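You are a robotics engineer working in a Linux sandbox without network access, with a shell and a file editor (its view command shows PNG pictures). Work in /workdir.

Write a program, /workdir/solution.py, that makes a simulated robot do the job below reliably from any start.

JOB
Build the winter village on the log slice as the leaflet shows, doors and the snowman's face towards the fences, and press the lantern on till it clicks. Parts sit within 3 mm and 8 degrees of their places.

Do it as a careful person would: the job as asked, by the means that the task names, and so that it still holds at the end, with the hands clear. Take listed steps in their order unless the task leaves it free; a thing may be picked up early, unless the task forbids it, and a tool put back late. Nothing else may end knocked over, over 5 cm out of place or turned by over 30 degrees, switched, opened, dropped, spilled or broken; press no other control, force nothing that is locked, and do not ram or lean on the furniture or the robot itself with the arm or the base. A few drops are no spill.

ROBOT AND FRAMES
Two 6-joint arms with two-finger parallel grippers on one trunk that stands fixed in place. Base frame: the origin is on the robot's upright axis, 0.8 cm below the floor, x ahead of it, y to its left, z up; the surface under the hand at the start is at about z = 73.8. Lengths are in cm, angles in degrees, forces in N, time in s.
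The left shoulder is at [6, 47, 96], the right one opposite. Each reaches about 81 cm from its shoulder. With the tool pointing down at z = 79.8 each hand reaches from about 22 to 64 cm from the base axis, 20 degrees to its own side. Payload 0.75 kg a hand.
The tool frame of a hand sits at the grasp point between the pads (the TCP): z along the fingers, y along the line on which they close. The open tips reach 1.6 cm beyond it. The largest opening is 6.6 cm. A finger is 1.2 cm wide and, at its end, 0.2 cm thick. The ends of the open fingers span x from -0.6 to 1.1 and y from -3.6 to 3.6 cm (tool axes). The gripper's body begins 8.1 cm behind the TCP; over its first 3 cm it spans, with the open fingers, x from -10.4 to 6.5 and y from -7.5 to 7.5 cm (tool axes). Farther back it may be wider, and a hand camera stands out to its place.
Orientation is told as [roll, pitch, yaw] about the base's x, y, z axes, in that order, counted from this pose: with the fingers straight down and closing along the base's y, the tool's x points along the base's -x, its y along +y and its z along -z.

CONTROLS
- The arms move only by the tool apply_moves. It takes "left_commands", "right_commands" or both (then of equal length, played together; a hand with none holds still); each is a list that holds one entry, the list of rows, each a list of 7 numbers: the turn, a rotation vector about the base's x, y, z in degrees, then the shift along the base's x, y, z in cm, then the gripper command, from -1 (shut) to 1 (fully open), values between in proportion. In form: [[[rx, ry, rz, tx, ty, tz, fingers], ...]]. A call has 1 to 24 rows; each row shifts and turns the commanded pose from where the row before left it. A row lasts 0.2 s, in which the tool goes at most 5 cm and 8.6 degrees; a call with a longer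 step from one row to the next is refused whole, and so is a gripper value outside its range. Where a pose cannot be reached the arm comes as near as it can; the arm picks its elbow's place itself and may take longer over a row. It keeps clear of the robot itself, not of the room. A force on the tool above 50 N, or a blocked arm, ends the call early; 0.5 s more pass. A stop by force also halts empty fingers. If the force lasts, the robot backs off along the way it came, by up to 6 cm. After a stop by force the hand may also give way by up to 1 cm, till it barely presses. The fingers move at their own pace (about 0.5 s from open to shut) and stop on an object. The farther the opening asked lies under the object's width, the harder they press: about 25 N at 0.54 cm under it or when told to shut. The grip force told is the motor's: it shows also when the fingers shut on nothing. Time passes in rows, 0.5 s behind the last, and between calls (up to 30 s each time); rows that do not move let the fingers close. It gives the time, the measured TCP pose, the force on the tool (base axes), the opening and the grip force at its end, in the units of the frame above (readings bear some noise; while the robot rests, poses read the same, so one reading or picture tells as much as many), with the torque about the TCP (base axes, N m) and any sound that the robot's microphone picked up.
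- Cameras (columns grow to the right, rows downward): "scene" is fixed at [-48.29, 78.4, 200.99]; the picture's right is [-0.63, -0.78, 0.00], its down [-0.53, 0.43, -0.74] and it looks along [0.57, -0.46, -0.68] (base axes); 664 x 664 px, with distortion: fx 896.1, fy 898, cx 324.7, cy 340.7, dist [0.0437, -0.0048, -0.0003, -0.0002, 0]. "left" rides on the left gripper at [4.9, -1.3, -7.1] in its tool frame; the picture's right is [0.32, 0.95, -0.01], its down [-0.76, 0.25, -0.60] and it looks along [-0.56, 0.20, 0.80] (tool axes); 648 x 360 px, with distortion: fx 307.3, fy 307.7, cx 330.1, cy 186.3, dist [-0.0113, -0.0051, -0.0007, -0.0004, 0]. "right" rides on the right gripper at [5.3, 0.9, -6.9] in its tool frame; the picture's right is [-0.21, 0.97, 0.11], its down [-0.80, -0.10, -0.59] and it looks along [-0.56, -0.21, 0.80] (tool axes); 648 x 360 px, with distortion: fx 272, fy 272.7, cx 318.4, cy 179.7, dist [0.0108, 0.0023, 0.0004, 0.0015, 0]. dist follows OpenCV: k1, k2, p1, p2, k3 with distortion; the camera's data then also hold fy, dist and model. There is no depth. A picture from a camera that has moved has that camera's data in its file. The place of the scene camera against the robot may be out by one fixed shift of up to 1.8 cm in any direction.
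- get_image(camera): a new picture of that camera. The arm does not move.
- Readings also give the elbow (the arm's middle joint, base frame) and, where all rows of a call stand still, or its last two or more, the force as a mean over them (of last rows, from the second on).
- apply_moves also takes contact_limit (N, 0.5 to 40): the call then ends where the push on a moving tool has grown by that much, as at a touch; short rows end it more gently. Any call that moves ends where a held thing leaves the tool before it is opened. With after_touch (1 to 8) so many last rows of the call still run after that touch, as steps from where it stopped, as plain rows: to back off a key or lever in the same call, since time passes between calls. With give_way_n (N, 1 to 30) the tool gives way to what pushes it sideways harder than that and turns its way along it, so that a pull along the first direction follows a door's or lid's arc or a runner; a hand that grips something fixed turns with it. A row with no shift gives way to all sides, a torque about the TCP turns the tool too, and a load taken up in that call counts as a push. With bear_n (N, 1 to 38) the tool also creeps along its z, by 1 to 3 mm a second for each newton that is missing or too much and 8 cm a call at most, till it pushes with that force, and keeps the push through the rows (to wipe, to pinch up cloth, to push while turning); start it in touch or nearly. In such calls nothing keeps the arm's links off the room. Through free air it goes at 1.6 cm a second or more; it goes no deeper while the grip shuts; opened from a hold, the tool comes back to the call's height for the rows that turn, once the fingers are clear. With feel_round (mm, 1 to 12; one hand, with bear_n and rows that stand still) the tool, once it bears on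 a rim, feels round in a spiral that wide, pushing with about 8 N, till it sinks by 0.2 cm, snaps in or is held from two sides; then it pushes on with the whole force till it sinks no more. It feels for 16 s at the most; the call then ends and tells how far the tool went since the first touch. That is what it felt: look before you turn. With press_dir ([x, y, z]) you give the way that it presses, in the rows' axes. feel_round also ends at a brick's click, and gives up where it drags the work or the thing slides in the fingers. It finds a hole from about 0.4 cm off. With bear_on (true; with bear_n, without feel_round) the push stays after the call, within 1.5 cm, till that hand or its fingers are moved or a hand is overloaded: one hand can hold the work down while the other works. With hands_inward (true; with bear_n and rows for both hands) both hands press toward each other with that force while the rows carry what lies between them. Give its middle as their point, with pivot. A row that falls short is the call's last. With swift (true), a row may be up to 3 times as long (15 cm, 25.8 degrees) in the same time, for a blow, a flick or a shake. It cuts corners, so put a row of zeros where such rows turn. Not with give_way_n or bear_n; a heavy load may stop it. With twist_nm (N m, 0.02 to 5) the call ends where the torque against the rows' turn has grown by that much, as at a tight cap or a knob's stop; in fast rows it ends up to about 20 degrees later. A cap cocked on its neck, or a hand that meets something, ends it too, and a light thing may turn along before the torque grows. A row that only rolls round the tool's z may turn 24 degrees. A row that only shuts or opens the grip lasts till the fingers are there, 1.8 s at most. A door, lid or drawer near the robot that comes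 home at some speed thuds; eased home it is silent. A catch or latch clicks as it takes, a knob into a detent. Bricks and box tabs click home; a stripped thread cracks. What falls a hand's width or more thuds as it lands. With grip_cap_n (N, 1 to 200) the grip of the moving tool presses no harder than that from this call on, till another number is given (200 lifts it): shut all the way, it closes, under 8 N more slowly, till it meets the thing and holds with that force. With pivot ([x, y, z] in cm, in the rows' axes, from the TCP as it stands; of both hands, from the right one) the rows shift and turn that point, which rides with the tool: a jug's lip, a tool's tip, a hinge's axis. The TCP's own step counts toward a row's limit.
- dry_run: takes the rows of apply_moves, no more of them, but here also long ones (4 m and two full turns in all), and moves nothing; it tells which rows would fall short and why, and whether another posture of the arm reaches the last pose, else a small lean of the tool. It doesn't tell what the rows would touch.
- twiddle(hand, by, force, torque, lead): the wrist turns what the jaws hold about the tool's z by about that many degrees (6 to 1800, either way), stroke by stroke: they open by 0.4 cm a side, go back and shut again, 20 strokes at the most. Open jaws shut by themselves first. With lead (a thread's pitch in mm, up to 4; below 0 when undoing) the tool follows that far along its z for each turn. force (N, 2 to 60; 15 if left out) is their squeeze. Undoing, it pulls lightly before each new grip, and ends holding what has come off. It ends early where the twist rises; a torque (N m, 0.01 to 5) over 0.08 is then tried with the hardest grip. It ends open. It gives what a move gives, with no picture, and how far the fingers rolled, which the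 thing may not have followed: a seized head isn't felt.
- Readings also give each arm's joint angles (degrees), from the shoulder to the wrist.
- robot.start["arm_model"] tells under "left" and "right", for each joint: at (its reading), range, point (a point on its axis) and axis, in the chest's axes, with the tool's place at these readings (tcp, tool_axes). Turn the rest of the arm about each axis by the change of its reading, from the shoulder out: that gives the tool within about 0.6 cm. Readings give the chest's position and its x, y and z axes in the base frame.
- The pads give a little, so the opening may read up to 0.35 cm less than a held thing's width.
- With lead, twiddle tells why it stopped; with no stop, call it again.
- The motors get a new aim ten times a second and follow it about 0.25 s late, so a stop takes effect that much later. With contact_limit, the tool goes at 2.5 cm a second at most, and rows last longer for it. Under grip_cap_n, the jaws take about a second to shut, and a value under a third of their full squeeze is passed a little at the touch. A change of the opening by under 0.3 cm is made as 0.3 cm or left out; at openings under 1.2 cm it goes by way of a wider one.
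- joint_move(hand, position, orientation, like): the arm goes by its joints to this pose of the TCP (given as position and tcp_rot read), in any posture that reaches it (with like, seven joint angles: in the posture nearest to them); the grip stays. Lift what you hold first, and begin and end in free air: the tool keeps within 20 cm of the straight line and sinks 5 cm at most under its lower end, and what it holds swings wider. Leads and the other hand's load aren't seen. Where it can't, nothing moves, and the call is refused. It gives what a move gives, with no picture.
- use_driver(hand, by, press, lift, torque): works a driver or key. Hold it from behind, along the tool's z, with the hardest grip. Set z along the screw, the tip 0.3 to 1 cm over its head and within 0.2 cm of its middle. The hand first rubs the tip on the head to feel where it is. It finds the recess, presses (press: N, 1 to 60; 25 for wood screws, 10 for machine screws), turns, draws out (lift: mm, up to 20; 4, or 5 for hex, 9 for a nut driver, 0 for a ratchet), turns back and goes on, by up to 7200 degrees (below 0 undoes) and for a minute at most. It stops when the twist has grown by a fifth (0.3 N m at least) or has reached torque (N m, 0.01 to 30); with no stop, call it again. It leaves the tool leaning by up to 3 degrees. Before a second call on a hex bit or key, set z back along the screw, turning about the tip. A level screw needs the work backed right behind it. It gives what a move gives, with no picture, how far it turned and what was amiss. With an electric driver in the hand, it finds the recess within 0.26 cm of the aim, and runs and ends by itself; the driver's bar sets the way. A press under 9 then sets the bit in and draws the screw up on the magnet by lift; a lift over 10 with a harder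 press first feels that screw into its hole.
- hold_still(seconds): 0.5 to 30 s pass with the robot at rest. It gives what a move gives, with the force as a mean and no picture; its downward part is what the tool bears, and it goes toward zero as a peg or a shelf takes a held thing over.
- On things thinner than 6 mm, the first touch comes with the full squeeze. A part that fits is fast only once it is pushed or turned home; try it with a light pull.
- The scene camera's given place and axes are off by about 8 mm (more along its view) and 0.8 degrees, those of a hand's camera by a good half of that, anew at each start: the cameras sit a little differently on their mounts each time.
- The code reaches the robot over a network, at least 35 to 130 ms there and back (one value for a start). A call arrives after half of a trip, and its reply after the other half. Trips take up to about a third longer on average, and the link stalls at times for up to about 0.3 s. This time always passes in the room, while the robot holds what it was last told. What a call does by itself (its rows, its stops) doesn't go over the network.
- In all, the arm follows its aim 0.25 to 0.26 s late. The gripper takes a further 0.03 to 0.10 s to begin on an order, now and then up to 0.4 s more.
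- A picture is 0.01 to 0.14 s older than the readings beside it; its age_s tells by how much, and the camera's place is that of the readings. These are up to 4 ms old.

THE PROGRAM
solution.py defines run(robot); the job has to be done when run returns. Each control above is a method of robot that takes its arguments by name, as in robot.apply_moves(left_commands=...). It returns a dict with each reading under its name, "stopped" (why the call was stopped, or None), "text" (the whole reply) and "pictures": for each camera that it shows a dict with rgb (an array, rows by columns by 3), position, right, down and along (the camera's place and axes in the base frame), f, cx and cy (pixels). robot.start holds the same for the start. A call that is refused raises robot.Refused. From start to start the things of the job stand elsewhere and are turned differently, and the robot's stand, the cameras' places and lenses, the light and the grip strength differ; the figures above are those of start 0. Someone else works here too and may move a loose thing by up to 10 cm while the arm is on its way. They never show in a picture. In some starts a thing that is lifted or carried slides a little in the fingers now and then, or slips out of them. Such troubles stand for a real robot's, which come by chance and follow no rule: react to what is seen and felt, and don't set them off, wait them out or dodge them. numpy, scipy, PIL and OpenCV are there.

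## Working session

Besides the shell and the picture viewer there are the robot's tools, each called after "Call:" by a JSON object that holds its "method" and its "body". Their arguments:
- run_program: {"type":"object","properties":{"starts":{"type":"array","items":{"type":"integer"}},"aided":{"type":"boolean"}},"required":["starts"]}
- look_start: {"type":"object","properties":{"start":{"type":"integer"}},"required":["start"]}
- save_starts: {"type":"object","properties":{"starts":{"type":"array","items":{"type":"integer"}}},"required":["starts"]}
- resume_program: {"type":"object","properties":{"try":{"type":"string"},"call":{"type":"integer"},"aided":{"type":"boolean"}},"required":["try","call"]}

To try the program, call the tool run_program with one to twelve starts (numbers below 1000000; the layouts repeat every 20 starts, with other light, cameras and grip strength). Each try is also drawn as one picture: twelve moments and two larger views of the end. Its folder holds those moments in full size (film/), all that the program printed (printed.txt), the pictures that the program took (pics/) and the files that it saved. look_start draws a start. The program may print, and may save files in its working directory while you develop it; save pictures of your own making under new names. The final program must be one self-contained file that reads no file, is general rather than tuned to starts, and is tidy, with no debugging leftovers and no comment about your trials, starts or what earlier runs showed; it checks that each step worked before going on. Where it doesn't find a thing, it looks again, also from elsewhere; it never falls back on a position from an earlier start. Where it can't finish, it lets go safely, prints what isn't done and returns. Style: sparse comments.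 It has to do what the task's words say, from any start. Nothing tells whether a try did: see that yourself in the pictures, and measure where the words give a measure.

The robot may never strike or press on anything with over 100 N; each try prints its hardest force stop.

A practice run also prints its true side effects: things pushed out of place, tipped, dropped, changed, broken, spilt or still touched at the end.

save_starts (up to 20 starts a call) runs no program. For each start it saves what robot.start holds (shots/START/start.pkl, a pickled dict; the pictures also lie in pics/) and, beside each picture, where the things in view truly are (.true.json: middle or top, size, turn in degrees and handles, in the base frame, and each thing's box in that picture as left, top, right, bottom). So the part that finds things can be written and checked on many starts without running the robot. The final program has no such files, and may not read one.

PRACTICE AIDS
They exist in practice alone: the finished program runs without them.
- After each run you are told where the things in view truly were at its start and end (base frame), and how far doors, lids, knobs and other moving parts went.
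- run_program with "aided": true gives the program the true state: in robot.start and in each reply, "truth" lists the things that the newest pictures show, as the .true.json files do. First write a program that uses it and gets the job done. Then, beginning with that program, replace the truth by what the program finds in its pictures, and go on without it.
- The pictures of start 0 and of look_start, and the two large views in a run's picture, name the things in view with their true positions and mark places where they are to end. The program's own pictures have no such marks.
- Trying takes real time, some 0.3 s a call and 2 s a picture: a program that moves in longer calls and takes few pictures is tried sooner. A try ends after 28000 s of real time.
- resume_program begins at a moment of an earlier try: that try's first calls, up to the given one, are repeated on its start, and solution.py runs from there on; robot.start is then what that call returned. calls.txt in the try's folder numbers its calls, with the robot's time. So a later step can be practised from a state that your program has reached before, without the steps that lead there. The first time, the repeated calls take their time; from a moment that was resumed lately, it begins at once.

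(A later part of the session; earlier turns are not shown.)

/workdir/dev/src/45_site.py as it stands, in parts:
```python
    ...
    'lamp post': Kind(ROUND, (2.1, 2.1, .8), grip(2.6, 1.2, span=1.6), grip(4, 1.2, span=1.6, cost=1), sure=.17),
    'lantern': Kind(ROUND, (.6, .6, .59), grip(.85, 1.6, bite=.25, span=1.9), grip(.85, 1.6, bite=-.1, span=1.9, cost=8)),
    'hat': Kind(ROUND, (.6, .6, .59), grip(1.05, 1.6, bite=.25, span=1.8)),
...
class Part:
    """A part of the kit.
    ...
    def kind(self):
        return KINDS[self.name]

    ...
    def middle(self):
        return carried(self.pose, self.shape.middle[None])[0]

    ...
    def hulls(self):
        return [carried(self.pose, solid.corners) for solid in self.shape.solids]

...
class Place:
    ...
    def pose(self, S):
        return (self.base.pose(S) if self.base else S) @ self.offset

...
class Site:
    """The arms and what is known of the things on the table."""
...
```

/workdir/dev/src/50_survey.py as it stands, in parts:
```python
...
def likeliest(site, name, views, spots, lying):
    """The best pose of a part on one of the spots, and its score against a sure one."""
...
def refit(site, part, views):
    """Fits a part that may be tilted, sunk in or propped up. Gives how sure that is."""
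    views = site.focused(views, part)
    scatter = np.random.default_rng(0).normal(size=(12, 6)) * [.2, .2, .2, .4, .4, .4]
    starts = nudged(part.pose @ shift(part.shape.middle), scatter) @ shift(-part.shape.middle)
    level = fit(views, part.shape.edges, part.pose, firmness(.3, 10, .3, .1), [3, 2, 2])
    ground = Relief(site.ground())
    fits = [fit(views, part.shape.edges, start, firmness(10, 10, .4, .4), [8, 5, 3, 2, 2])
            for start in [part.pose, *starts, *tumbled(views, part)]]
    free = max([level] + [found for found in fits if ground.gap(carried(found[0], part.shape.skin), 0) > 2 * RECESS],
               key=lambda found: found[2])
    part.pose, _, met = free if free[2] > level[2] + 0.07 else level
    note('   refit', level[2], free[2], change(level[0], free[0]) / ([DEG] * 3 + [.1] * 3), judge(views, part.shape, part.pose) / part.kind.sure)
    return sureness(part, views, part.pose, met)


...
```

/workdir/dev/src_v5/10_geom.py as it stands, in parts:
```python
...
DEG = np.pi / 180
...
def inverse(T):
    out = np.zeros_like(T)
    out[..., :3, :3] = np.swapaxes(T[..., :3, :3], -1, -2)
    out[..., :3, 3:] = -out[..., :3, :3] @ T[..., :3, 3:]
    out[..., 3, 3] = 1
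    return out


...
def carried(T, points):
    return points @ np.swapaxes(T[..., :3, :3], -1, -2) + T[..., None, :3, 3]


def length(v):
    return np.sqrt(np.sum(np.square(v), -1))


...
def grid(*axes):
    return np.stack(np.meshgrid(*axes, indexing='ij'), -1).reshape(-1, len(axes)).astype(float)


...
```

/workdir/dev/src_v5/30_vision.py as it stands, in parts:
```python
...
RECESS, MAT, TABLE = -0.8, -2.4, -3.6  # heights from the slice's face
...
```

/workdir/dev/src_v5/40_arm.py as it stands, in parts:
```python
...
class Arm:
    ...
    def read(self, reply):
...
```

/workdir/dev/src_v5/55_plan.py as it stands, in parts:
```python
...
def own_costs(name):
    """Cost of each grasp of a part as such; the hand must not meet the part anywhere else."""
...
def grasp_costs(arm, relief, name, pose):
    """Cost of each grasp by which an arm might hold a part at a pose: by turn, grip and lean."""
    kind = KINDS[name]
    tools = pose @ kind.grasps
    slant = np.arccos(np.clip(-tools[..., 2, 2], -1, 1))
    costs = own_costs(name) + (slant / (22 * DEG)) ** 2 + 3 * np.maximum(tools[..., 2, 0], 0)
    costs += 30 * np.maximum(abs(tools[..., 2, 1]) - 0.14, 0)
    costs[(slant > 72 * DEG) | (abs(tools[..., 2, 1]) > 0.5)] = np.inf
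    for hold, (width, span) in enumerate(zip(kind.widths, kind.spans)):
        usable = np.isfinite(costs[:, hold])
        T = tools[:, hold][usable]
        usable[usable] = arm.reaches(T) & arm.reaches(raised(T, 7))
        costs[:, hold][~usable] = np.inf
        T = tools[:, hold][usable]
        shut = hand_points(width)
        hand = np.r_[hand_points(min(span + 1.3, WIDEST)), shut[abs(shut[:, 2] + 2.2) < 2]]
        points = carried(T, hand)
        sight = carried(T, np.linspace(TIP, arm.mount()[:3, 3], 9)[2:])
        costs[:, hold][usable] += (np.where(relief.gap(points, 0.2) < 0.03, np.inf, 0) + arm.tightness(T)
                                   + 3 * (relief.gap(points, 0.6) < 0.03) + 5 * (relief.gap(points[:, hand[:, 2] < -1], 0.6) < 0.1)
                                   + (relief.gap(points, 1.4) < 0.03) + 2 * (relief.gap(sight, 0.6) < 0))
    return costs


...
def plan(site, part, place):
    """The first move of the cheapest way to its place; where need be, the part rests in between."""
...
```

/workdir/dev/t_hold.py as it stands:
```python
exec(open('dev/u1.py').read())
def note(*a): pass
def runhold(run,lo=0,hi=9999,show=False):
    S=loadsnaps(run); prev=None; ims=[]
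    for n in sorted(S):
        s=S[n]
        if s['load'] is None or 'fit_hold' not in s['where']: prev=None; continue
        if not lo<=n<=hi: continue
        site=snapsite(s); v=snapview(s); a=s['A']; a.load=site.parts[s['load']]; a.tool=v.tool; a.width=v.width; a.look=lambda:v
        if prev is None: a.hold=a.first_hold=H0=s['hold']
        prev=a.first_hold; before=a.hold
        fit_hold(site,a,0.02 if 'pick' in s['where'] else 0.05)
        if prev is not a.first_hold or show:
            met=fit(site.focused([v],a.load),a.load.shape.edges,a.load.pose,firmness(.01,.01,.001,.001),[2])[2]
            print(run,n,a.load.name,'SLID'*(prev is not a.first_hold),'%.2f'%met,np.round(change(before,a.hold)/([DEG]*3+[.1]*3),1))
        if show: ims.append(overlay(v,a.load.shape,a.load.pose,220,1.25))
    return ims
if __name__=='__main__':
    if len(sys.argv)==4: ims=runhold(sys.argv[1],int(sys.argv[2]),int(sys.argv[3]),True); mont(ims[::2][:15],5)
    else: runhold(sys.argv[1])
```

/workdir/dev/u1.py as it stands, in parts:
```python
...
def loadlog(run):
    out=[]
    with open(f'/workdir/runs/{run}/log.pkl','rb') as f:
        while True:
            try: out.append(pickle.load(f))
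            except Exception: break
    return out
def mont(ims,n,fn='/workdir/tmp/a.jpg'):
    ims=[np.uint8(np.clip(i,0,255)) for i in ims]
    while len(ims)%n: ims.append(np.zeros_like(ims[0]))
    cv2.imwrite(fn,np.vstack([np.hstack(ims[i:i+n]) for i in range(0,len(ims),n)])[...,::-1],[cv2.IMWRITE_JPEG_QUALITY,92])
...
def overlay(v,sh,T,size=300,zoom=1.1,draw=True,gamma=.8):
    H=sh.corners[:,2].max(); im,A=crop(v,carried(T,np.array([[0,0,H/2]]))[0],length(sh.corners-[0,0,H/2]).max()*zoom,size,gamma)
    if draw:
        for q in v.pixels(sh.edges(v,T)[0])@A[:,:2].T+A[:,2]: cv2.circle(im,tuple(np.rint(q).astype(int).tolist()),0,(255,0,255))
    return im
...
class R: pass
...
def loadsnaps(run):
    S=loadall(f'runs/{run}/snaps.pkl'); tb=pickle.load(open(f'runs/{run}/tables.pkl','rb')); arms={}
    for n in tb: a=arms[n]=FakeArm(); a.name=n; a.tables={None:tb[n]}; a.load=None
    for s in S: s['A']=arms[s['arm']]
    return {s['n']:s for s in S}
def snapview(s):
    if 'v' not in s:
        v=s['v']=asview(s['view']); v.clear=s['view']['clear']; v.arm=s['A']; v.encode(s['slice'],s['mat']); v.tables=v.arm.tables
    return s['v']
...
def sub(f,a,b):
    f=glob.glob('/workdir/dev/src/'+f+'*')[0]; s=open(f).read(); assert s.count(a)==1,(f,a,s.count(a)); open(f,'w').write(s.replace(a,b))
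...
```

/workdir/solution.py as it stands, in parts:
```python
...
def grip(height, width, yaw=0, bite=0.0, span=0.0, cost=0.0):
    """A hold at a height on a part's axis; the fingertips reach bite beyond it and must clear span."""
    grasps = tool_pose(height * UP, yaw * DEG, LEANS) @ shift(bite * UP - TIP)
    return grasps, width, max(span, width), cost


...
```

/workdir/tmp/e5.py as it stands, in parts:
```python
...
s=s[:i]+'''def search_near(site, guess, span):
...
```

```bash
cd /workdir && cat dev/t_plan.py | head -40; (OMP_NUM_THREADS=1 python3 dev/t_plan.py 0 1 2 3 4 5 6 7 8 9 > tmp/p0a.txt & OMP_NUM_THREADS=1 python3 dev/t_plan.py 10 11 12 13 14 15 16 17 18 19 > tmp/p0b.txt; wait); head -3 tmp/p0a.txt | cut -c1-300
```

```text
exec(open('dev/u1.py').read())
def mksite(s):
    r=R(); r.start=pickle.load(open(f'shots/{s}/start.pkl','rb')); site=Site(r); tr=truth_of(s); lg=tr[0]; S=shift([*lg['centre'][:2],lg['foot_top_z'][1]])@turn(2,lg['yaw']*DEG)
    site.mat=S@inverse(site.slice)@site.mat; site.slice=S
    site.parts=[Part(NAMES[t['name']],shift([*t['centre'][:2],t['foot_top_z'][0]])@turn(2,t['yaw']*DEG)) for t in tr if t['name'] in NAMES]
    def free(n,x,y):
        g=carried(site.mat,grid(np.arange(x-6,x+7),np.arange(y-3,y+4),[0])); rl=Relief(site.ground()+[h for p in site.parts for h in p.hulls()])
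        for m in (4,3,2,1):
            ok=rl.height(g,m)<site.mat[2,3]+.1
            if ok.any(): site.parts.append(Part(n,shift(g[ok][len(g[ok])//2])@turn(2,s))); return
    if not any(p.name=='lantern' for p in site.parts): free('lantern',13,-12)
    if sum(p.name=='fence' for p in site.parts)<2: free('fence',25,-11)
    site.post_hole=next(p.hulls()[0] for p in site.parts if p.name=='lamp post')
    return site
_h=hardship
def hardship(site,S):
    h=_h(site,S); print('(%.0f %.1f %.1f)=%.0f'%(*(change(site.slice,S)[2:5]/[DEG,1,1]),h),end=' '); HS.append((h,S)); return h
HS=[]
if __name__=='__main__':
  for n in KINDS: print(n,[int(np.degrees(np.arccos(a[0][2,2]))) for a in rests(n)],end='; ')
  print()
  for s in map(int,sys.argv[1:]):
    site=mksite(s); out=[]; t0=time.time(); site.home=site.slice; HS.clear(); w=best_drag(site)
    if w is not None: a,P=fingertip_poses(site,w,0); print(a.name,P[0,:3,2]); site.slice=min(HS,key=lambda o:o[0])[1]
    for place in site.places:
        loose=[p for p in site.parts if p.name==place.name and all(p is not o.part for o in site.places)]
        if not loose: out.append('??'); continue
        part,m=min(((p,plan(site,p,place)) for p in loose),key=lambda o:o[1].cost)
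        if m.cost>5: out.append('%s:%s%d/%d%s=%.0f'%(place.name[-6:].replace(' ',''),m.arm.name[0].upper(),m.grip,round(np.arcsin(-m.grasp[2,0])/DEG),'*' if m.rest is not None else '',m.cost))
        part.pose=place.pose(site.slice); place.part=part
    print(s,'%.0fs'%(time.time()-t0),*out)
cottage [0, 89, 89, 145, 145]; blue roof [0, 135, 88]; brown roof [0, 132, 88]; spire [0, 107]; tower [0, 89]; church [0, 89, 89, 145, 145]; snowman body [0, 77]; snowman head [0, 82, 82, 82, 82, 82, 82, 121, 121, 55]; fence [0, 96, 89, 130]; spruce [0, 85]; fir [0, 108, 82]; lamp post [0, 95]; lantTraceback (most recent call last):
  File "/workdir/dev/t_plan.py", line 23, in <module>
    site=mksite(s); out=[]; t0=time.time(); site.home=site.slice; HS.clear(); w=best_drag(site)
  File "/workdir/dev/t_plan.py", line 4, in mksite
    site.mat=S@inverse(site.slice)@site.mat; site.slice=S
               ~~~~~~~^^^^^^^^^^^^
  File "/workdir/dev/src/10_geom.py", line 58, in inverse
    out[..., :3, :3] = np.swapaxes(T[..., :3, :3], -1, -2)
                                   ~^^^^^^^^^^^^^
TypeError: 'NoneType' object is not subscriptable
Traceback (most recent call last):
  File "/workdir/dev/t_plan.py", line 23, in <module>
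    site=mksite(s); out=[]; t0=time.time(); site.home=site.slice; HS.clear(); w=best_drag(site)
  File "/workdir/dev/t_plan.py", line 4, in mksite
    site.mat=S@inverse(site.slice)@site.mat; site.slice=S
               ~~~~~~~^^^^^^^^^^^^
  File "/workdir/dev/src/10_geom.py", line 58, in inverse
    out[..., :3, :3] = np.swapaxes(T[..., :3, :3], -1, -2)
                                   ~^^^^^^^^^^^^^
TypeError: 'NoneType' object is not subscriptable
```

```bash
cd /workdir && sed -i 's/site=Site(r); tr=/site=Site(r); find_work(site); tr=/; /for n in KINDS: print/d; s/h=_h(site,S); print(.*end=. .); HS/h=_h(site,S); HS/; s/print(a.name,P\[0,:3,2\]); //' dev/t_plan.py && sed -i '1a def note(*a): pass' dev/t_plan.py && sed -i "s/print(s,'%.0fs'%(time.time()-t0),\*out)/print(s,'DRAG'*(w is not None),*[o for o in out if o[:3] in ('fir','spr')])/" dev/t_plan.py
run(){ (OMP_NUM_THREADS=1 python3 dev/t_plan.py 0 1 2 3 4 5 6 7 8 9 > tmp/pa.txt & OMP_NUM_THREADS=1 python3 dev/t_plan.py 10 11 12 13 14 15 16 17 18 19 > tmp/pb.txt; wait); cat tmp/pa.txt tmp/pb.txt | grep . > tmp/$1; }
run before.txt
python3 - <<'E'
exec(open('dev/u1.py').read())
sub('55','''costs = own_costs(name) + (slant / (22 * DEG)) ** 2 +''','''costs = own_costs(name) + (1 + kind.bristly) * (slant / (22 * DEG)) ** 2 +''')
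E
run after.txt; paste -d'|' tmp/before.txt tmp/after.txt
```

```text
Still running in the background as job /tmp/bash_jobs.1000/48f6ed971ced (pid 10171).
```

```bash
cat /tmp/bash_jobs.1000/48f6ed971ced/stdout /tmp/bash_jobs.1000/48f6ed971ced/stderr
```

```text
0 |0 
1  fir:R0/-25=16 spruce:L0/30=5|1 DRAG spruce:L0/25=7
2  fir:R0/-30=15|2 DRAG fir:R0/-25=11
3 |3  fir:R0/-15=7
4 DRAG fir:R0/-20=8|4 DRAG fir:R0/-20=9
5 DRAG fir:R0/-25=8|5 DRAG fir:R0/-25=9
6  spruce:L0/40=9|6  spruce:L0/40=15
7 DRAG fir:R0/-30=11|7 DRAG fir:R0/-30=14
8  fir:L0/0*=7|8  fir:L0/0*=7
9 DRAG fir:R0/30*=21|9 DRAG fir:R0/30*=28
10  fir:R0/-30=15|10 DRAG fir:R0/-20=8
11 |11  spruce:L0/25=7
12  fir:R0/20=8|12  fir:R0/20=9
13  fir:R0/-20=11 spruce:L0/0*=12|13 DRAG spruce:L0/0*=12
14 DRAG fir:R1/-30=22 spruce:L0/35=7|14 DRAG fir:R1/-30=26 spruce:L0/30=11
15 DRAG spruce:L0/35=6|15 DRAG spruce:L0/30=10
16 DRAG fir:R0/-25=7|16 DRAG fir:R0/-20=9
17  fir:R0/20*=9|17  fir:R0/10*=10
18 DRAG fir:R0/-20=8|18 DRAG fir:R0/-20=9
19 DRAG fir:R0/-25=8|19 DRAG fir:R0/20=9
```

```bash
cd /workdir && python3 - <<'E'
exec(open('dev/u1.py').read())
sub('55','''own_costs(name) + (1 + kind.bristly) * (slant''','''own_costs(name) + (slant''')
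E
export OMP_NUM_THREADS=1
for r in 018_start107 018_start101; do echo "$r old SLIDs:" $(grep -B1 SLID runs/$r/notes.txt | grep 'hold met' | awk '{print $1}'); python3 dev/t_hold.py $r | sed 's/018_start...//; s/  */ /g'; done
cat > tmp/x.py <<'E'
exec(open('dev/u1.py').read())
S=loadsnaps('018_start107'); s=S[742]; r=R(); r.start=loadlog('018_start107')[0][2]
site=Site(r); site.slice,site.mat=s['slice'],s['mat']; site.parts=[Part(*p) for p in s['parts']]
site.post_hole=[Part(*p) for p in S[min(k for k in S if k>130)]['parts'] if p[0]=='lamp post'][0].hulls()[0]
views=[snapview(S[n]) for n in S if 731<n<=742]
T,sc=likeliest(site,'lantern',views,np.array([54.5,21,77])+grid(np.arange(-4,4,.7),np.arange(-4,4,.7),[0]),True)
p=Part('lantern',T); print(refit(site,p,views),carried(inverse(site.slice),p.middle[None]),p.pose[:3,2])
site.parts.append(p)
for pl in site.places:
    c=[q for q in site.parts if q.name==pl.name and length(q.pose[:3,3]-pl.pose(site.slice)[:3,3])<1]
    if c: pl.part=c[0]
m=plan(site,p,[pl for pl in site.places if pl.name=='lantern'][0]); print(m.cost,m.grip,(p.pose@m.grasp)[:3,2])
mont([overlay(v,p.shape,p.pose,200,1.8) for v in views],5)
E
python3 tmp/x.py
```

```text
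018_start107 old SLIDs: 399 428 564 605
 564 lamp post SLID 0.73 [-0.5 3.1 0. 1.7 0.2 -0.4]
018_start101 old SLIDs: 113 147 149 151 176 214 219 338 397 644
 147 fence SLID 0.51 [-0.8 1. -0.4 1.9 0.8 2.7]
 149 fence SLID 0.59 [ 0. -4.4 0.7 -4.1 -0.4 -4.9]
 151 fence SLID 0.64 [ 1. -2.8 -0.4 -0.8 -0.4 2.7]
 176 cottage SLID 0.69 [ 1.1 1.4 0.4 2.1 -0.7 4.6]
 338 blue roof SLID 0.92 [ 0.1 -2.5 0.1 -1.3 0. 5.3]
 397 spire SLID 0.75 [ 1.3 3.5 -0. 0.7 0.3 -0. ]
 644 fir SLID 0.64 [ 0.4 -2.8 0.3 -1.9 -0.3 0.8]
   refit 0.42505133470225875 0.582089552238806 [  -2.51 -153.88   30.05  -12.09    1.12   -9.73] 0.6405643106976913
1.1786967027202042 [[-10.21   4.57  -0.65]] [ 0.68 -0.73 -0.09]
inf 0 [ 0.65 -0.74 -0.17]
```

View /workdir/tmp/a.jpg

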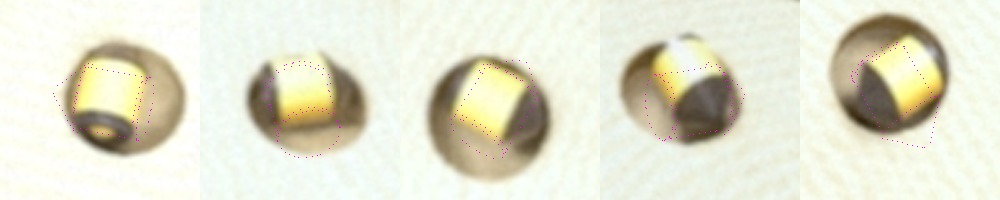

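```bash
cd /workdir && python3 - <<'E'
exec(open('dev/u1.py').read())
sub('50','> 2 * RECESS]','> RECESS - 0.3]')
E
OMP_NUM_THREADS=1 python3 tmp/x.py; sed -n 60,157p dev/src/35_find.py | grep -n -A22 'def likeness'
```

```text
   refit 0.42505133470225875 0.5704057279236276 [-7.16  6.    3.35  0.77  0.13 -5.16] 0.502064261308345
1.0908416154223037 [[-10.     4.19   0.2 ]] [-0.68 -0.69  0.23]
inf 0 [-0.67 -0.67  0.31]
22:def likeness(views, shape, poses):
23-    """How well the colours in and around a shape fit at each of the poses, up to about 0.6."""
24-    points, weights = probes(shape)
25-    return 2 * paint_votes(views, carried(poses, points), weights)
26-
27-
28-def best_views(views, point, count):
29-    seeing = [view for view in views if sample(view.clear, view.pixels(point[None]))[0]]
30-    return sorted(seeing, key=lambda view: length(view.pose[:3, 3] - point))[:count]
31-
32-
33-def edge_presence(view, pixels, across):
34-    rise, run = (length(sample(view.smooth, pixels + step) - sample(view.smooth, pixels - step))
35-                 for step in (across, across[:, ::-1] * [1, -1]))
36-    return np.clip((rise - 2 * run - 6) / 25, 0, 1) * sample(view.clear, pixels)
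37-
38-
39-def outline_score(views, shape, T):
40-    """Share of the outline along which the pictures have an edge that runs the same way."""
41-    present, seen = 0, 10
42-    for view in views:
43-        pixels, across = across_edges(view, *shape.edges(view, T, creases=False))
44-        present += edge_presence(view, pixels, 1.5 * across).sum()
```

View /workdir/tmp/a.jpg

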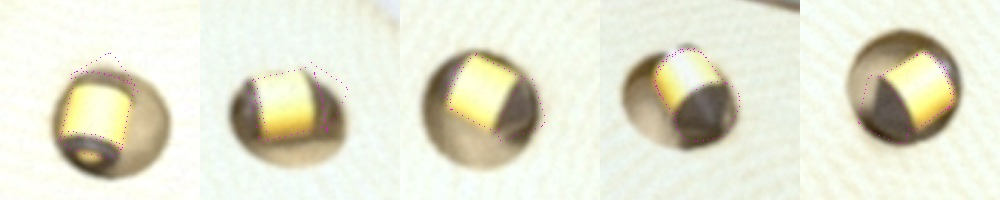

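```bash
cd /workdir && python3 - <<'E'
exec(open('dev/u1.py').read())
sub('45',', grip(.85, 1.6, bite=-.1, span=1.9, cost=8)','')
E
cat dev/src/*.py dev/rec.py > solution.py && python3 -c "import ast;ast.parse(open('solution.py').read())"; python3 dev/lint.py | grep -v 'unused local'; df -h . | tail -1
```

```text
undefined top self
unused globals {'_os'}
unused methods []
unused attrs {'last', 'truth'}
/dev/vda        252G   43G   39G  53% /
```

Call:
{"method": "run_program", "body": {"starts": [111,113,114,115,116,117,118,119,121,123,127,129]}}

```text
start 111: the program ran to its end; ended at 1095 s after 675 calls; force stops 0; side effects: none; picture: runs/019_start111/film.png
truly, at the start (base frame, cm): log slice middle [39.8, 10.3, 75.1], turned -95.0 degrees; white church middle [46.8, 34.2, 76.4], turned -166.0 degrees; white tower middle [46.0, 45.4, 78.5], turned 24.0 degrees; red cottage middle [51.5, -9.3, 76.1], turned -75.0 degrees; blue church roof middle [36.5, 37.5, 75.4], turned -31.0 degrees; brown cottage roof middle [44.2, -9.8, 75.4], turned 101.0 degrees; blue spire middle [34.8, 47.3, 76.4], turned -103.0 degrees; tall green fir middle [26.1, 45.7, 78.2], turned 1.0 degrees; tall green fir middle [52.8, -20.1, 78.2], turned 28.0 degrees; small teal spruce middle [22.8, 40.7, 77.2], turned 26.0 degrees; small teal spruce middle [45.7, -19.4, 77.2], turned -31.0 degrees; snowman body middle [39.6, -23.7, 76.2], turned 157.0 degrees; snowman head middle [36.3, -14.3, 75.4], turned -123.0 degrees; top hat middle [31.5, -24.6, 74.8], turned -139.0 degrees; lamp post middle [29.3, 35.5, 76.4], turned -176.0 degrees; short picket fence middle [23.5, 31.9, 76.0], turned 99.0 degrees
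truly, at the end (base frame, cm): log slice middle [41.1, 9.7, 75.1], turned -96.0 degrees; white church middle [47.1, 8.6, 78.0], turned -96.0 degrees; white tower middle [47.5, 13.0, 80.1], turned -96.0 degrees; red cottage middle [40.5, -0.8, 77.7], turned -96.0 degrees; blue church roof middle [47.1, 8.6, 81.3], turned 84.0 degrees; brown cottage roof middle [40.6, -0.8, 80.7], turned 84.0 degrees; blue spire middle [47.5, 13.0, 86.3], turned -135.0 degrees; tall green fir middle [46.3, 19.6, 79.8], turned 101.0 degrees; tall green fir middle [47.5, 1.2, 79.8], turned 133.0 degrees; small teal spruce middle [39.5, 22.1, 78.8], turned -163.0 degrees; small teal spruce middle [33.9, 0.2, 78.8], turned 164.0 degrees; snowman body middle [39.0, 6.4, 77.8], turned -31.0 degrees; snowman head middle [38.6, 6.4, 80.9], turned -96.0 degrees; top hat middle [38.9, 6.4, 82.7], turned 142.0 degrees; lamp post middle [40.1, 14.3, 78.8], turned 65.0 degrees; short picket fence middle [32.7, 7.7, 77.6], turned -97.0 degrees

start 113: the program ran to its end; ended at 1502 s after 940 calls; force stops 0; side effects: none; picture: runs/019_start113/film.png
truly, at the start (base frame, cm): log slice middle [46.2, -2.4, 76.2], turned -57.0 degrees; white church middle [51.4, 23.8, 77.6], turned 98.0 degrees; white tower middle [56.0, -33.6, 79.6], turned -130.0 degrees; red cottage middle [60.7, -17.2, 77.3], turned 132.0 degrees; blue church roof middle [42.2, 21.6, 76.5], turned -51.0 degrees; brown cottage roof middle [53.1, -25.4, 76.5], turned -94.0 degrees; blue spire middle [24.7, 30.4, 77.5], turned -9.0 degrees; tall green fir middle [30.1, 31.2, 79.4], turned 97.0 degrees; tall green fir middle [64.3, -28.2, 79.4], turned 131.0 degrees; small teal spruce middle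 [48.3, 32.8, 78.4], turned -18.0 degrees; small teal spruce middle [38.0, 31.9, 78.4], turned 65.0 degrees; snowman body middle [48.0, -31.7, 77.4], turned -116.0 degrees; snowman head middle [44.0, -27.8, 76.6], turned -120.0 degrees; top hat middle [40.8, -34.9, 75.9], turned -146.0 degrees; lamp post middle [33.7, 22.6, 77.5], turned 107.0 degrees; short picket fence middle [26.2, 19.8, 77.1], turned 90.0 degrees
truly, at the end (base frame, cm): log slice middle [46.9, -2.1, 76.2], turned -57.0 degrees; white church middle [52.1, 0.8, 79.2], turned -57.0 degrees; white tower middle [49.7, 4.5, 81.2], turned -57.0 degrees; red cottage middle [53.0, -10.6, 78.9], turned -57.0 degrees; blue church roof middle [52.2, 0.8, 82.5], turned 123.0 degrees; brown cottage roof middle [53.0, -10.7, 81.9], turned -57.0 degrees; blue spire middle [49.7, 4.6, 87.5], turned 106.0 degrees; tall green fir middle [44.5, 8.9, 81.0], turned -39.0 degrees; tall green fir middle [57.1, 0.5, 79.0], turned -169.0 degrees; small teal spruce middle [48.3, 32.8, 78.4], turned -18.0 degrees; small teal spruce middle [38.0, 31.9, 78.4], turned 65.0 degrees; snowman body middle [47.3, -6.0, 79.0], turned 88.0 degrees; snowman head middle [46.9, -6.2, 82.1], turned -57.0 degrees; top hat middle [47.3, -6.0, 83.9], turned -165.0 degrees; lamp post middle [43.1, 0.8, 79.9], turned -138.0 degrees; short picket fence middle [37.3, -2.4, 78.7], turned -57.0 degrees
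Not finished: no hand can bring the fir to its place. Not in place: fir, spruce, spruce. Lantern clicked: True.

start 114: the program ran to its end; ended at 829 s after 448 calls; force stops 0; side effects: none; picture: runs/019_start114/film.png
truly, at the start (base frame, cm): log slice middle [54.9, 3.6, 75.3], turned -87.0 degrees; white church middle [61.1, 27.0, 76.6], turned 131.0 degrees; white tower middle [60.5, -28.9, 78.7], turned -171.0 degrees; red cottage middle [66.2, -17.4, 76.3], turned -79.0 degrees; blue church roof middle [52.6, 31.6, 75.6], turned 77.0 degrees; brown cottage roof middle [60.0, -18.7, 75.6], turned 29.0 degrees; blue spire middle [35.5, 38.6, 76.6], turned 158.0 degrees; tall green fir middle [42.7, 39.2, 78.5], turned -109.0 degrees; tall green fir middle [66.8, -28.2, 78.5], turned 104.0 degrees; small teal spruce middle [51.0, 41.2, 77.5], turned -79.0 degrees; small teal spruce middle [62.2, 38.6, 77.5], turned -53.0 degrees; snowman body middle [53.1, -25.4, 76.4], turned -24.0 degrees; snowman head middle [50.6, -19.8, 75.6], turned -73.0 degrees; top hat middle [46.5, -26.9, 75.0], turned 110.0 degrees; lamp post middle [45.9, 30.2, 76.6], turned 74.0 degrees; short picket fence middle [39.9, 27.5, 76.2], turned 47.0 degrees
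truly, at the end (base frame, cm): log slice middle [55.4, 3.5, 75.3], turned -86.0 degrees; white church middle [61.3, 3.5, 78.2], turned -86.0 degrees; white tower middle [61.1, 7.9, 80.3], turned -86.0 degrees; red cottage middle [56.6, -6.9, 77.9], turned -86.0 degrees; blue church roof middle [52.6, 31.6, 75.6], turned 77.0 degrees; brown cottage roof middle [56.6, -6.9, 81.0], turned -86.0 degrees; blue spire middle [35.5, 38.6, 76.6], turned 158.0 degrees; tall green fir middle [42.7, 39.2, 78.5], turned -109.0 degrees; tall green fir middle [66.8, -28.2, 78.5], turned 104.0 degrees; small teal spruce middle [51.0, 41.3, 77.5], turned -79.0 degrees; small teal spruce middle [62.2, 38.6, 77.5], turned -53.0 degrees; snowman body middle [53.1, -25.4, 76.4], turned -24.0 degrees; snowman head middle [50.6, -19.8, 75.6], turned -73.0 degrees; top hat middle [46.5, -26.9, 75.0], turned 110.0 degrees; lamp post middle [46.0, 30.2, 76.6], turned 74.0 degrees; short picket fence middle [46.8, 8.0, 77.8], turned 94.0 degrees
Not finished: no hand gets at the spot. Not in place: blue roof, spire, snowman body, snowman head, hat, lamp post, lantern, fir, fir, spruce, spruce. Lantern clicked: False.

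start 115: the program ran to its end; ended at 1499 s after 897 calls; force stops 0; side effects: none; picture: runs/019_start115/film.png
truly, at the start (base frame, cm): log slice middle [47.6, -3.7, 75.8], turned -81.0 degrees; white church middle [60.2, 17.5, 77.1], turned 112.0 degrees; white tower middle [46.2, -38.3, 79.2], turned 91.0 degrees; red cottage middle [53.0, -28.2, 76.8], turned 133.0 degrees; blue church roof middle [51.4, 18.8, 76.1], turned -20.0 degrees; brown cottage roof middle [46.0, -28.3, 76.1], turned 107.0 degrees; blue spire middle [53.5, 24.9, 77.1], turned 163.0 degrees; tall green fir middle [48.4, 27.7, 79.0], turned -60.0 degrees; tall green fir middle [51.3, -40.2, 79.0], turned 168.0 degrees; small teal spruce middle [63.3, 26.4, 78.0], turned 64.0 degrees; small teal spruce middle [38.0, 30.8, 78.0], turned 30.0 degrees; snowman body middle [36.0, -38.7, 76.9], turned 25.0 degrees; snowman head middle [38.1, -30.9, 76.1], turned 74.0 degrees; top hat middle [30.0, -35.0, 75.5], turned 129.0 degrees; lamp post middle [45.5, 19.5, 77.1], turned 71.0 degrees; short picket fence middle [36.8, 16.5, 76.7], turned -70.0 degrees
truly, at the end (base frame, cm): log slice middle [47.5, -3.3, 75.8], turned -83.0 degrees; white church middle [53.5, -2.9, 78.7], turned -83.0 degrees; white tower middle [52.9, 1.4, 80.8], turned -82.0 degrees; red cottage middle [49.3, -13.6, 78.4], turned -83.0 degrees; blue church roof middle [53.5, -2.9, 82.1], turned -83.0 degrees; brown cottage roof middle [49.3, -13.6, 81.5], turned 97.0 degrees; blue spire middle [52.9, 1.4, 87.1], turned 8.0 degrees; tall green fir middle [50.1, 7.6, 80.6], turned -37.0 degrees; tall green fir middle [59.0, -6.2, 78.6], turned 168.0 degrees; small teal spruce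 middle [63.4, 26.4, 78.0], turned 64.0 degrees; small teal spruce middle [38.1, 30.8, 78.0], turned 30.0 degrees; snowman body middle [46.1, -7.0, 78.5], turned 70.0 degrees; snowman head middle [45.8, -7.1, 81.7], turned -84.0 degrees; top hat middle [46.1, -7.0, 83.5], turned 46.0 degrees; lamp post middle [45.5, 1.0, 79.5], turned -28.0 degrees; short picket fence middle [38.7, 0.6, 78.3], turned -83.0 degrees
Not finished: no hand can bring the fir to its place. Not in place: fir, spruce, spruce. Lantern clicked: True.

start 116: the program ran to its end; ended at 1285 s after 760 calls; force stops 0; side effects: none; picture: runs/019_start116/film.png
truly, at the start (base frame, cm): log slice middle [47.1, 13.2, 74.9], turned -95.0 degrees; white church middle [57.7, 32.8, 76.2], turned 88.0 degrees; white tower middle [29.4, 42.7, 78.3], turned -150.0 degrees; red cottage middle [58.9, -8.5, 75.9], turned 130.0 degrees; blue church roof middle [46.0, 35.2, 75.2], turned 72.0 degrees; brown cottage roof middle [50.4, -12.5, 75.2], turned -55.0 degrees; blue spire middle [46.2, 46.8, 76.2], turned -13.0 degrees; tall green fir middle [36.1, 44.1, 78.0], turned -147.0 degrees; tall green fir middle [62.7, -20.2, 78.0], turned 112.0 degrees; small teal spruce middle [54.2, 47.1, 77.0], turned 41.0 degrees; small teal spruce middle [52.9, -21.2, 77.0], turned 118.0 degrees; snowman body middle [44.6, -23.5, 76.0], turned 179.0 degrees; snowman head middle [42.2, -14.4, 75.2], turned 147.0 degrees; top hat middle [37.8, -25.0, 74.6], turned -107.0 degrees; lamp post middle [39.7, 35.2, 76.2], turned 49.0 degrees; short picket fence middle [34.1, 30.9, 75.8], turned -179.0 degrees
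truly, at the end (base frame, cm): log slice middle [43.9, 13.2, 74.9], turned -86.0 degrees; white church middle [49.9, 13.1, 77.8], turned -86.0 degrees; white tower middle [49.6, 17.5, 79.9], turned -86.0 degrees; red cottage middle [45.1, 2.7, 77.5], turned -86.0 degrees; blue church roof middle [50.0, 13.1, 81.2], turned -86.0 degrees; brown cottage roof middle [45.0, 2.7, 80.6], turned -87.0 degrees; blue spire middle [49.6, 17.5, 86.2], turned -108.0 degrees; tall green fir middle [47.2, 23.9, 79.6], turned -87.0 degrees; tall green fir middle [51.6, 5.8, 79.6], turned 100.0 degrees; small teal spruce middle [40.1, 25.1, 78.6], turned 131.0 degrees; small teal spruce middle [38.4, 2.6, 78.6], turned -158.0 degrees; snowman body middle [42.3, 9.6, 77.6], turned -142.0 degrees; snowman head middle [42.0, 9.5, 80.7], turned -88.0 degrees; top hat middle [42.4, 9.5, 82.5], turned -131.0 degrees; lamp post middle [42.1, 17.6, 78.6], turned -34.0 degrees; short picket fence middle [35.4, 17.6, 77.4], turned 94.0 degrees

start 117: the program ran to its end; ended at 1428 s after 871 calls; force stops 0; side effects: none; picture: runs/019_start117/film.png
truly, at the start (base frame, cm): log slice middle [44.3, 18.7, 75.3], turned -97.0 degrees; white church middle [53.0, 40.7, 76.6], turned -78.0 degrees; white tower middle [53.7, -15.3, 78.7], turned -36.0 degrees; red cottage middle [55.9, -5.5, 76.3], turned 73.0 degrees; blue church roof middle [44.2, 41.0, 75.6], turned 34.0 degrees; brown cottage roof middle [48.5, -7.6, 75.6], turned -11.0 degrees; blue spire middle [29.0, 47.9, 76.6], turned -85.0 degrees; tall green fir middle [35.3, 50.5, 78.4], turned 172.0 degrees; tall green fir middle [58.3, -17.2, 78.4], turned -34.0 degrees; small teal spruce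 middle [44.7, 49.0, 77.4], turned 40.0 degrees; small teal spruce middle [50.1, 50.6, 77.4], turned -82.0 degrees; snowman body middle [45.2, -17.8, 76.4], turned -84.0 degrees; snowman head middle [41.3, -8.6, 75.6], turned 88.0 degrees; top hat middle [35.0, -16.5, 75.0], turned 7.0 degrees; lamp post middle [37.7, 41.2, 76.6], turned -100.0 degrees; short picket fence middle [32.0, 38.2, 76.2], turned -76.0 degrees
truly, at the end (base frame, cm): log slice middle [45.1, 18.5, 75.3], turned -96.0 degrees; white church middle [51.1, 17.5, 78.2], turned -96.0 degrees; white tower middle [51.5, 21.8, 80.3], turned -96.0 degrees; red cottage middle [44.5, 8.1, 77.9], turned -96.0 degrees; blue church roof middle [51.1, 17.5, 81.6], turned -96.0 degrees; brown cottage roof middle [44.5, 8.1, 81.0], turned 84.0 degrees; blue spire middle [51.5, 21.9, 86.6], turned -160.0 degrees; tall green fir middle [50.3, 28.5, 80.0], turned -125.0 degrees; tall green fir middle [51.4, 10.0, 80.0], turned 27.0 degrees; small teal spruce middle [37.9, 9.1, 79.0], turned -133.0 degrees; small teal spruce middle [43.5, 31.0, 79.0], turned 29.0 degrees; snowman body middle [43.0, 15.3, 78.0], turned -140.0 degrees; snowman head middle [42.6, 15.3, 81.1], turned -96.0 degrees; top hat middle [43.0, 15.2, 82.9], turned 137.0 degrees; lamp post middle [44.1, 23.2, 79.0], turned 149.0 degrees; short picket fence middle [37.5, 24.4, 77.8], turned 84.0 degrees

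start 118: the program ran to its end; ended at 1152 s after 708 calls; force stops 0; side effects: none; picture: runs/019_start118/film.png
truly, at the start (base frame, cm): log slice middle [45.6, 8.9, 75.8], turned -70.0 degrees; white church middle [57.7, 30.3, 77.2], turned 87.0 degrees; white tower middle [33.6, 38.3, 79.2], turned 152.0 degrees; red cottage middle [58.2, -12.4, 76.9], turned 135.0 degrees; blue church roof middle [47.6, 30.2, 76.1], turned 43.0 degrees; brown cottage roof middle [50.5, -14.6, 76.1], turned 74.0 degrees; blue spire middle [45.0, 40.9, 77.1], turned -158.0 degrees; tall green fir middle [38.3, 41.6, 79.0], turned -82.0 degrees; tall green fir middle [60.2, -22.5, 79.0], turned 76.0 degrees; small teal spruce middle [53.9, -23.8, 78.0], turned -120.0 degrees; small teal spruce middle [57.5, 40.5, 78.0], turned -50.0 degrees; snowman body middle [42.6, -26.0, 77.0], turned 168.0 degrees; snowman head middle [43.5, -20.0, 76.2], turned 41.0 degrees; top hat middle [38.4, -26.9, 75.5], turned -40.0 degrees; lamp post middle [40.1, 32.2, 77.1], turned -67.0 degrees; short picket fence middle [31.7, 31.0, 76.7], turned 124.0 degrees
truly, at the end (base frame, cm): log slice middle [42.9, 10.6, 75.8], turned -75.0 degrees; white church middle [48.8, 11.8, 78.8], turned -75.0 degrees; white tower middle [47.6, 16.0, 80.8], turned -75.0 degrees; red cottage middle [46.1, 0.6, 78.5], turned -75.0 degrees; blue church roof middle [48.8, 11.8, 82.1], turned -75.0 degrees; brown cottage roof middle [46.1, 0.7, 81.5], turned 105.0 degrees; blue spire middle [47.6, 16.1, 87.1], turned -84.0 degrees; tall green fir middle [44.1, 21.8, 80.6], turned -21.0 degrees; tall green fir middle [51.9, 5.0, 80.6], turned 4.0 degrees; small teal spruce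 middle [39.5, -0.8, 79.6], turned 0.0 degrees; small teal spruce middle [36.9, 21.6, 79.6], turned 152.0 degrees; snowman body middle [42.0, 6.8, 78.6], turned -150.0 degrees; snowman head middle [41.7, 6.7, 81.7], turned -75.0 degrees; top hat middle [42.0, 6.8, 83.5], turned -85.0 degrees; lamp post middle [40.2, 14.6, 79.5], turned 138.0 degrees; short picket fence middle [33.7, 13.4, 78.3], turned -75.0 degrees

start 119: the program ran to its end; ended at 1122 s after 693 calls; force stops 0; side effects: none; picture: runs/019_start119/film.png
truly, at the start (base frame, cm): log slice middle [49.9, 3.2, 76.3], turned -99.0 degrees; white church middle [62.9, 26.2, 77.6], turned -2.0 degrees; white tower middle [60.7, 35.5, 79.7], turned 154.0 degrees; red cottage middle [61.7, -19.0, 77.3], turned 134.0 degrees; blue church roof middle [52.5, 26.8, 76.6], turned -54.0 degrees; brown cottage roof middle [52.1, -18.9, 76.6], turned -37.0 degrees; blue spire middle [53.8, 37.4, 77.6], turned -177.0 degrees; tall green fir middle [46.3, 35.4, 79.5], turned 162.0 degrees; tall green fir middle [62.0, -27.8, 79.5], turned -110.0 degrees; small teal spruce middle [34.5, 38.5, 78.5], turned 4.0 degrees; small teal spruce middle [53.1, -27.0, 78.5], turned -51.0 degrees; snowman body middle [48.0, -29.3, 77.4], turned -11.0 degrees; snowman head middle [47.0, -20.7, 76.6], turned 94.0 degrees; top hat middle [37.5, -31.6, 76.0], turned -126.0 degrees; lamp post middle [45.0, 29.5, 77.6], turned -126.0 degrees; short picket fence middle [36.7, 27.3, 77.2], turned -46.0 degrees
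truly, at the end (base frame, cm): log slice middle [46.7, 5.4, 76.3], turned -93.0 degrees; white church middle [52.7, 4.7, 79.2], turned -93.0 degrees; white tower middle [52.9, 9.1, 81.3], turned -93.0 degrees; red cottage middle [46.6, -5.0, 78.9], turned -93.0 degrees; blue church roof middle [52.7, 4.7, 82.6], turned 87.0 degrees; brown cottage roof middle [46.6, -5.0, 82.0], turned -92.0 degrees; blue spire middle [52.9, 9.1, 87.6], turned -65.0 degrees; tall green fir middle [51.2, 15.7, 81.1], turned -103.0 degrees; tall green fir middle [53.5, -2.8, 81.1], turned -58.0 degrees; small teal spruce middle [44.3, 17.7, 80.1], turned -138.0 degrees; small teal spruce middle [40.0, -4.4, 80.1], turned 129.0 degrees; snowman body middle [44.7, 2.0, 79.0], turned 91.0 degrees; snowman head middle [44.3, 2.0, 82.2], turned -94.0 degrees; top hat middle [44.7, 2.0, 83.9], turned -177.0 degrees; lamp post middle [45.4, 10.0, 80.0], turned 170.0 degrees; short picket fence middle [38.8, 10.8, 78.8], turned 87.0 degrees

start 121: the program ran to its end; ended at 1170 s after 696 calls; force stops 1, the hardest at 57 N; side effects: none; picture: runs/019_start121/film.png
truly, at the start (base frame, cm): log slice middle [46.9, 3.2, 75.1], turned -73.0 degrees; white church middle [57.0, 24.7, 76.5], turned 92.0 degrees; white tower middle [33.9, 33.1, 78.5], turned -171.0 degrees; red cottage middle [57.7, -21.8, 76.2], turned 171.0 degrees; blue church roof middle [47.6, 23.8, 75.4], turned 166.0 degrees; brown cottage roof middle [49.8, -19.5, 75.4], turned -176.0 degrees; blue spire middle [50.3, -32.0, 76.4], turned 59.0 degrees; tall green fir middle [39.9, 34.5, 78.3], turned -14.0 degrees; tall green fir middle [58.6, -30.6, 78.3], turned -104.0 degrees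; small teal spruce middle [52.1, 35.3, 77.3], turned -117.0 degrees; small teal spruce middle [45.7, 35.1, 77.3], turned 98.0 degrees; snowman body middle [41.7, -33.2, 76.3], turned -174.0 degrees; snowman head middle [43.6, -24.9, 75.5], turned 142.0 degrees; top hat middle [35.9, -33.8, 74.8], turned 27.0 degrees; lamp post middle [27.4, 41.9, 76.0], turned -152.0 degrees; short picket fence middle [34.4, 22.8, 76.0], turned -77.0 degrees
truly, at the end (base frame, cm): log slice middle [44.3, 1.4, 75.1], turned -79.0 degrees; white church middle [50.3, 2.1, 78.1], turned -79.0 degrees; white tower middle [49.4, 6.4, 80.1], turned -79.0 degrees; red cottage middle [46.8, -8.8, 77.8], turned -79.0 degrees; blue church roof middle [50.3, 2.1, 81.4], turned -79.0 degrees; brown cottage roof middle [46.9, -8.8, 80.8], turned 101.0 degrees; blue spire middle [49.4, 6.5, 86.4], turned 23.0 degrees; tall green fir middle [46.1, 12.4, 79.9], turned 81.0 degrees; tall green fir middle [52.9, -4.8, 79.9], turned -6.0 degrees; small teal spruce middle [38.9, 12.7, 78.9], turned 4.0 degrees; small teal spruce middle [40.2, -9.8, 78.9], turned 168.0 degrees; snowman body middle [43.2, -2.4, 77.9], turned -144.0 degrees; snowman head middle [42.8, -2.5, 81.0], turned -79.0 degrees; top hat middle [43.2, -2.4, 82.8], turned -21.0 degrees; lamp post middle [41.9, 5.5, 78.8], turned -17.0 degrees; short picket fence middle [35.3, 4.7, 77.6], turned -79.0 degrees

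start 123: the program ran to its end; ended at 1183 s after 744 calls; force stops 0; side effects: none; picture: runs/019_start123/film.png
truly, at the start (base frame, cm): log slice middle [40.9, 11.7, 75.6], turned -101.0 degrees; white church middle [50.8, 34.8, 76.9], turned -159.0 degrees; white tower middle [42.0, 44.2, 79.0], turned 53.0 degrees; red cottage middle [55.8, -6.3, 76.6], turned 142.0 degrees; blue church roof middle [40.1, 35.5, 75.9], turned -89.0 degrees; brown cottage roof middle [45.5, -10.3, 75.9], turned -2.0 degrees; blue spire middle [49.3, -18.0, 76.9], turned 93.0 degrees; tall green fir middle [32.5, 42.9, 78.8], turned 177.0 degrees; tall green fir middle [54.2, -19.7, 78.8], turned 159.0 degrees; small teal spruce middle [26.6, 43.8, 77.8], turned 63.0 degrees; small teal spruce middle [50.5, 46.3, 77.8], turned -179.0 degrees; snowman body middle [42.3, -20.0, 76.7], turned -157.0 degrees; snowman head middle [38.1, -13.2, 75.9], turned 68.0 degrees; top hat middle [31.1, -22.3, 75.3], turned -128.0 degrees; lamp post middle [33.9, 37.1, 76.9], turned -22.0 degrees; short picket fence middle [28.4, 33.8, 76.5], turned 0.0 degrees
truly, at the end (base frame, cm): log slice middle [41.2, 11.4, 75.6], turned -100.0 degrees; white church middle [47.0, 9.9, 78.5], turned -100.0 degrees; white tower middle [47.8, 14.2, 80.6], turned -100.0 degrees; red cottage middle [39.7, 1.0, 78.2], turned -101.0 degrees; blue church roof middle [47.0, 9.9, 81.9], turned -100.0 degrees; brown cottage roof middle [39.8, 1.0, 81.3], turned -101.0 degrees; blue spire middle [47.8, 14.2, 86.9], turned -153.0 degrees; tall green fir middle [47.0, 21.0, 80.4], turned -94.0 degrees; tall green fir middle [46.8, 2.4, 80.4], turned 171.0 degrees; small teal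 spruce middle [33.2, 2.5, 79.4], turned -139.0 degrees; small teal spruce middle [40.4, 23.9, 79.4], turned -142.0 degrees; snowman body middle [38.8, 8.3, 78.3], turned 45.0 degrees; snowman head middle [38.4, 8.4, 81.5], turned -102.0 degrees; top hat middle [38.8, 8.3, 83.3], turned -179.0 degrees; lamp post middle [40.5, 16.1, 79.3], turned -141.0 degrees; short picket fence middle [34.0, 17.8, 78.1], turned 79.0 degrees

start 127: the program ran to its end; ended at 1281 s after 770 calls; force stops 0; side effects: none; picture: runs/019_start127/film.png
truly, at the start (base frame, cm): log slice middle [49.9, 12.6, 75.1], turned -105.0 degrees; white church middle [63.0, 35.2, 76.4], turned 131.0 degrees; white tower middle [63.0, 45.5, 78.5], turned 14.0 degrees; red cottage middle [63.5, -6.0, 76.1], turned 45.0 degrees; blue church roof middle [53.5, 36.9, 75.4], turned 23.0 degrees; brown cottage roof middle [52.7, -10.7, 75.4], turned 9.0 degrees; blue spire middle [37.3, 45.7, 76.4], turned -76.0 degrees; tall green fir middle [47.0, 48.3, 78.2], turned 155.0 degrees; tall green fir middle [61.7, -17.5, 78.2], turned -13.0 degrees; small teal spruce middle [54.4, 48.7, 77.2], turned 165.0 degrees; small teal spruce middle [56.1, -18.3, 77.2], turned -76.0 degrees; snowman body middle [45.6, -20.6, 76.2], turned -44.0 degrees; snowman head middle [45.1, -10.5, 75.4], turned -143.0 degrees; top hat middle [35.8, -19.5, 74.8], turned -81.0 degrees; lamp post middle [46.0, 39.5, 76.4], turned -46.0 degrees; short picket fence middle [38.4, 34.6, 76.0], turned -178.0 degrees
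truly, at the end (base frame, cm): log slice middle [47.3, 12.2, 75.1], turned -111.0 degrees; white church middle [52.7, 9.6, 78.0], turned -111.0 degrees; white tower middle [54.3, 13.8, 80.1], turned -111.0 degrees; red cottage middle [44.0, 2.2, 77.7], turned -111.0 degrees; blue church roof middle [52.8, 9.6, 81.4], turned -111.0 degrees; brown cottage roof middle [44.1, 2.2, 80.8], turned 69.0 degrees; blue spire middle [54.3, 13.8, 86.4], turned 136.0 degrees; tall green fir middle [54.7, 20.5, 79.8], turned -164.0 degrees; tall green fir middle [51.3, 2.4, 79.8], turned 60.0 degrees; small teal spruce middle [48.8, 24.6, 78.8], turned -90.0 degrees; small teal spruce middle [37.9, 4.8, 78.8], turned -53.0 degrees; snowman body middle [44.4, 9.5, 77.8], turned -84.0 degrees; snowman head middle [44.0, 9.7, 80.9], turned -114.0 degrees; top hat middle [44.4, 9.5, 82.7], turned 1.0 degrees; lamp post middle [47.5, 16.9, 78.8], turned -24.0 degrees; short picket fence middle [41.4, 19.8, 77.6], turned -111.0 degrees

start 129: the program ran to its end; ended at 1325 s after 801 calls; force stops 0; side effects: none; picture: runs/019_start129/film.png
truly, at the start (base frame, cm): log slice middle [45.7, 16.0, 75.1], turned -68.0 degrees; white church middle [53.3, 40.3, 76.5], turned -123.0 degrees; white tower middle [27.9, 46.7, 78.5], turned 57.0 degrees; red cottage middle [61.2, -1.0, 76.2], turned -159.0 degrees; blue church roof middle [43.6, 43.8, 75.4], turned -89.0 degrees; brown cottage roof middle [53.3, -4.9, 75.4], turned -6.0 degrees; blue spire middle [49.4, 55.2, 76.4], turned 71.0 degrees; tall green fir middle [35.8, 50.0, 78.3], turned -153.0 degrees; tall green fir middle [63.4, -13.4, 78.3], turned -107.0 degrees; small teal spruce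 middle [58.7, -11.4, 77.3], turned 129.0 degrees; small teal spruce middle [41.1, 51.0, 77.3], turned -11.0 degrees; snowman body middle [47.9, -17.4, 76.3], turned 71.0 degrees; snowman head middle [45.0, -7.4, 75.5], turned -109.0 degrees; top hat middle [40.3, -15.8, 74.8], turned 76.0 degrees; lamp post middle [36.2, 41.3, 76.4], turned 77.0 degrees; short picket fence middle [29.2, 38.4, 76.0], turned -141.0 degrees
truly, at the end (base frame, cm): log slice middle [43.6, 14.1, 75.1], turned -70.0 degrees; white church middle [49.4, 15.7, 78.1], turned -71.0 degrees; white tower middle [47.9, 19.9, 80.1], turned -70.0 degrees; red cottage middle [47.6, 4.3, 77.8], turned -70.0 degrees; blue church roof middle [49.4, 15.7, 81.4], turned 109.0 degrees; brown cottage roof middle [47.6, 4.3, 80.8], turned 110.0 degrees; blue spire middle [47.9, 19.8, 86.4], turned -74.0 degrees; tall green fir middle [43.8, 25.3, 79.9], turned -41.0 degrees; tall green fir middle [53.0, 9.1, 79.9], turned -175.0 degrees; small teal spruce middle [41.2, 2.4, 78.9], turned 166.0 degrees; small teal spruce middle [36.7, 24.6, 78.9], turned 109.0 degrees; snowman body middle [43.0, 10.2, 77.9], turned -15.0 degrees; snowman head middle [42.7, 10.0, 81.0], turned -70.0 degrees; top hat middle [43.1, 10.2, 82.8], turned 35.0 degrees; lamp post middle [40.6, 17.8, 78.8], turned -84.0 degrees; short picket fence middle [34.2, 16.1, 77.6], turned -70.0 degrees
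```

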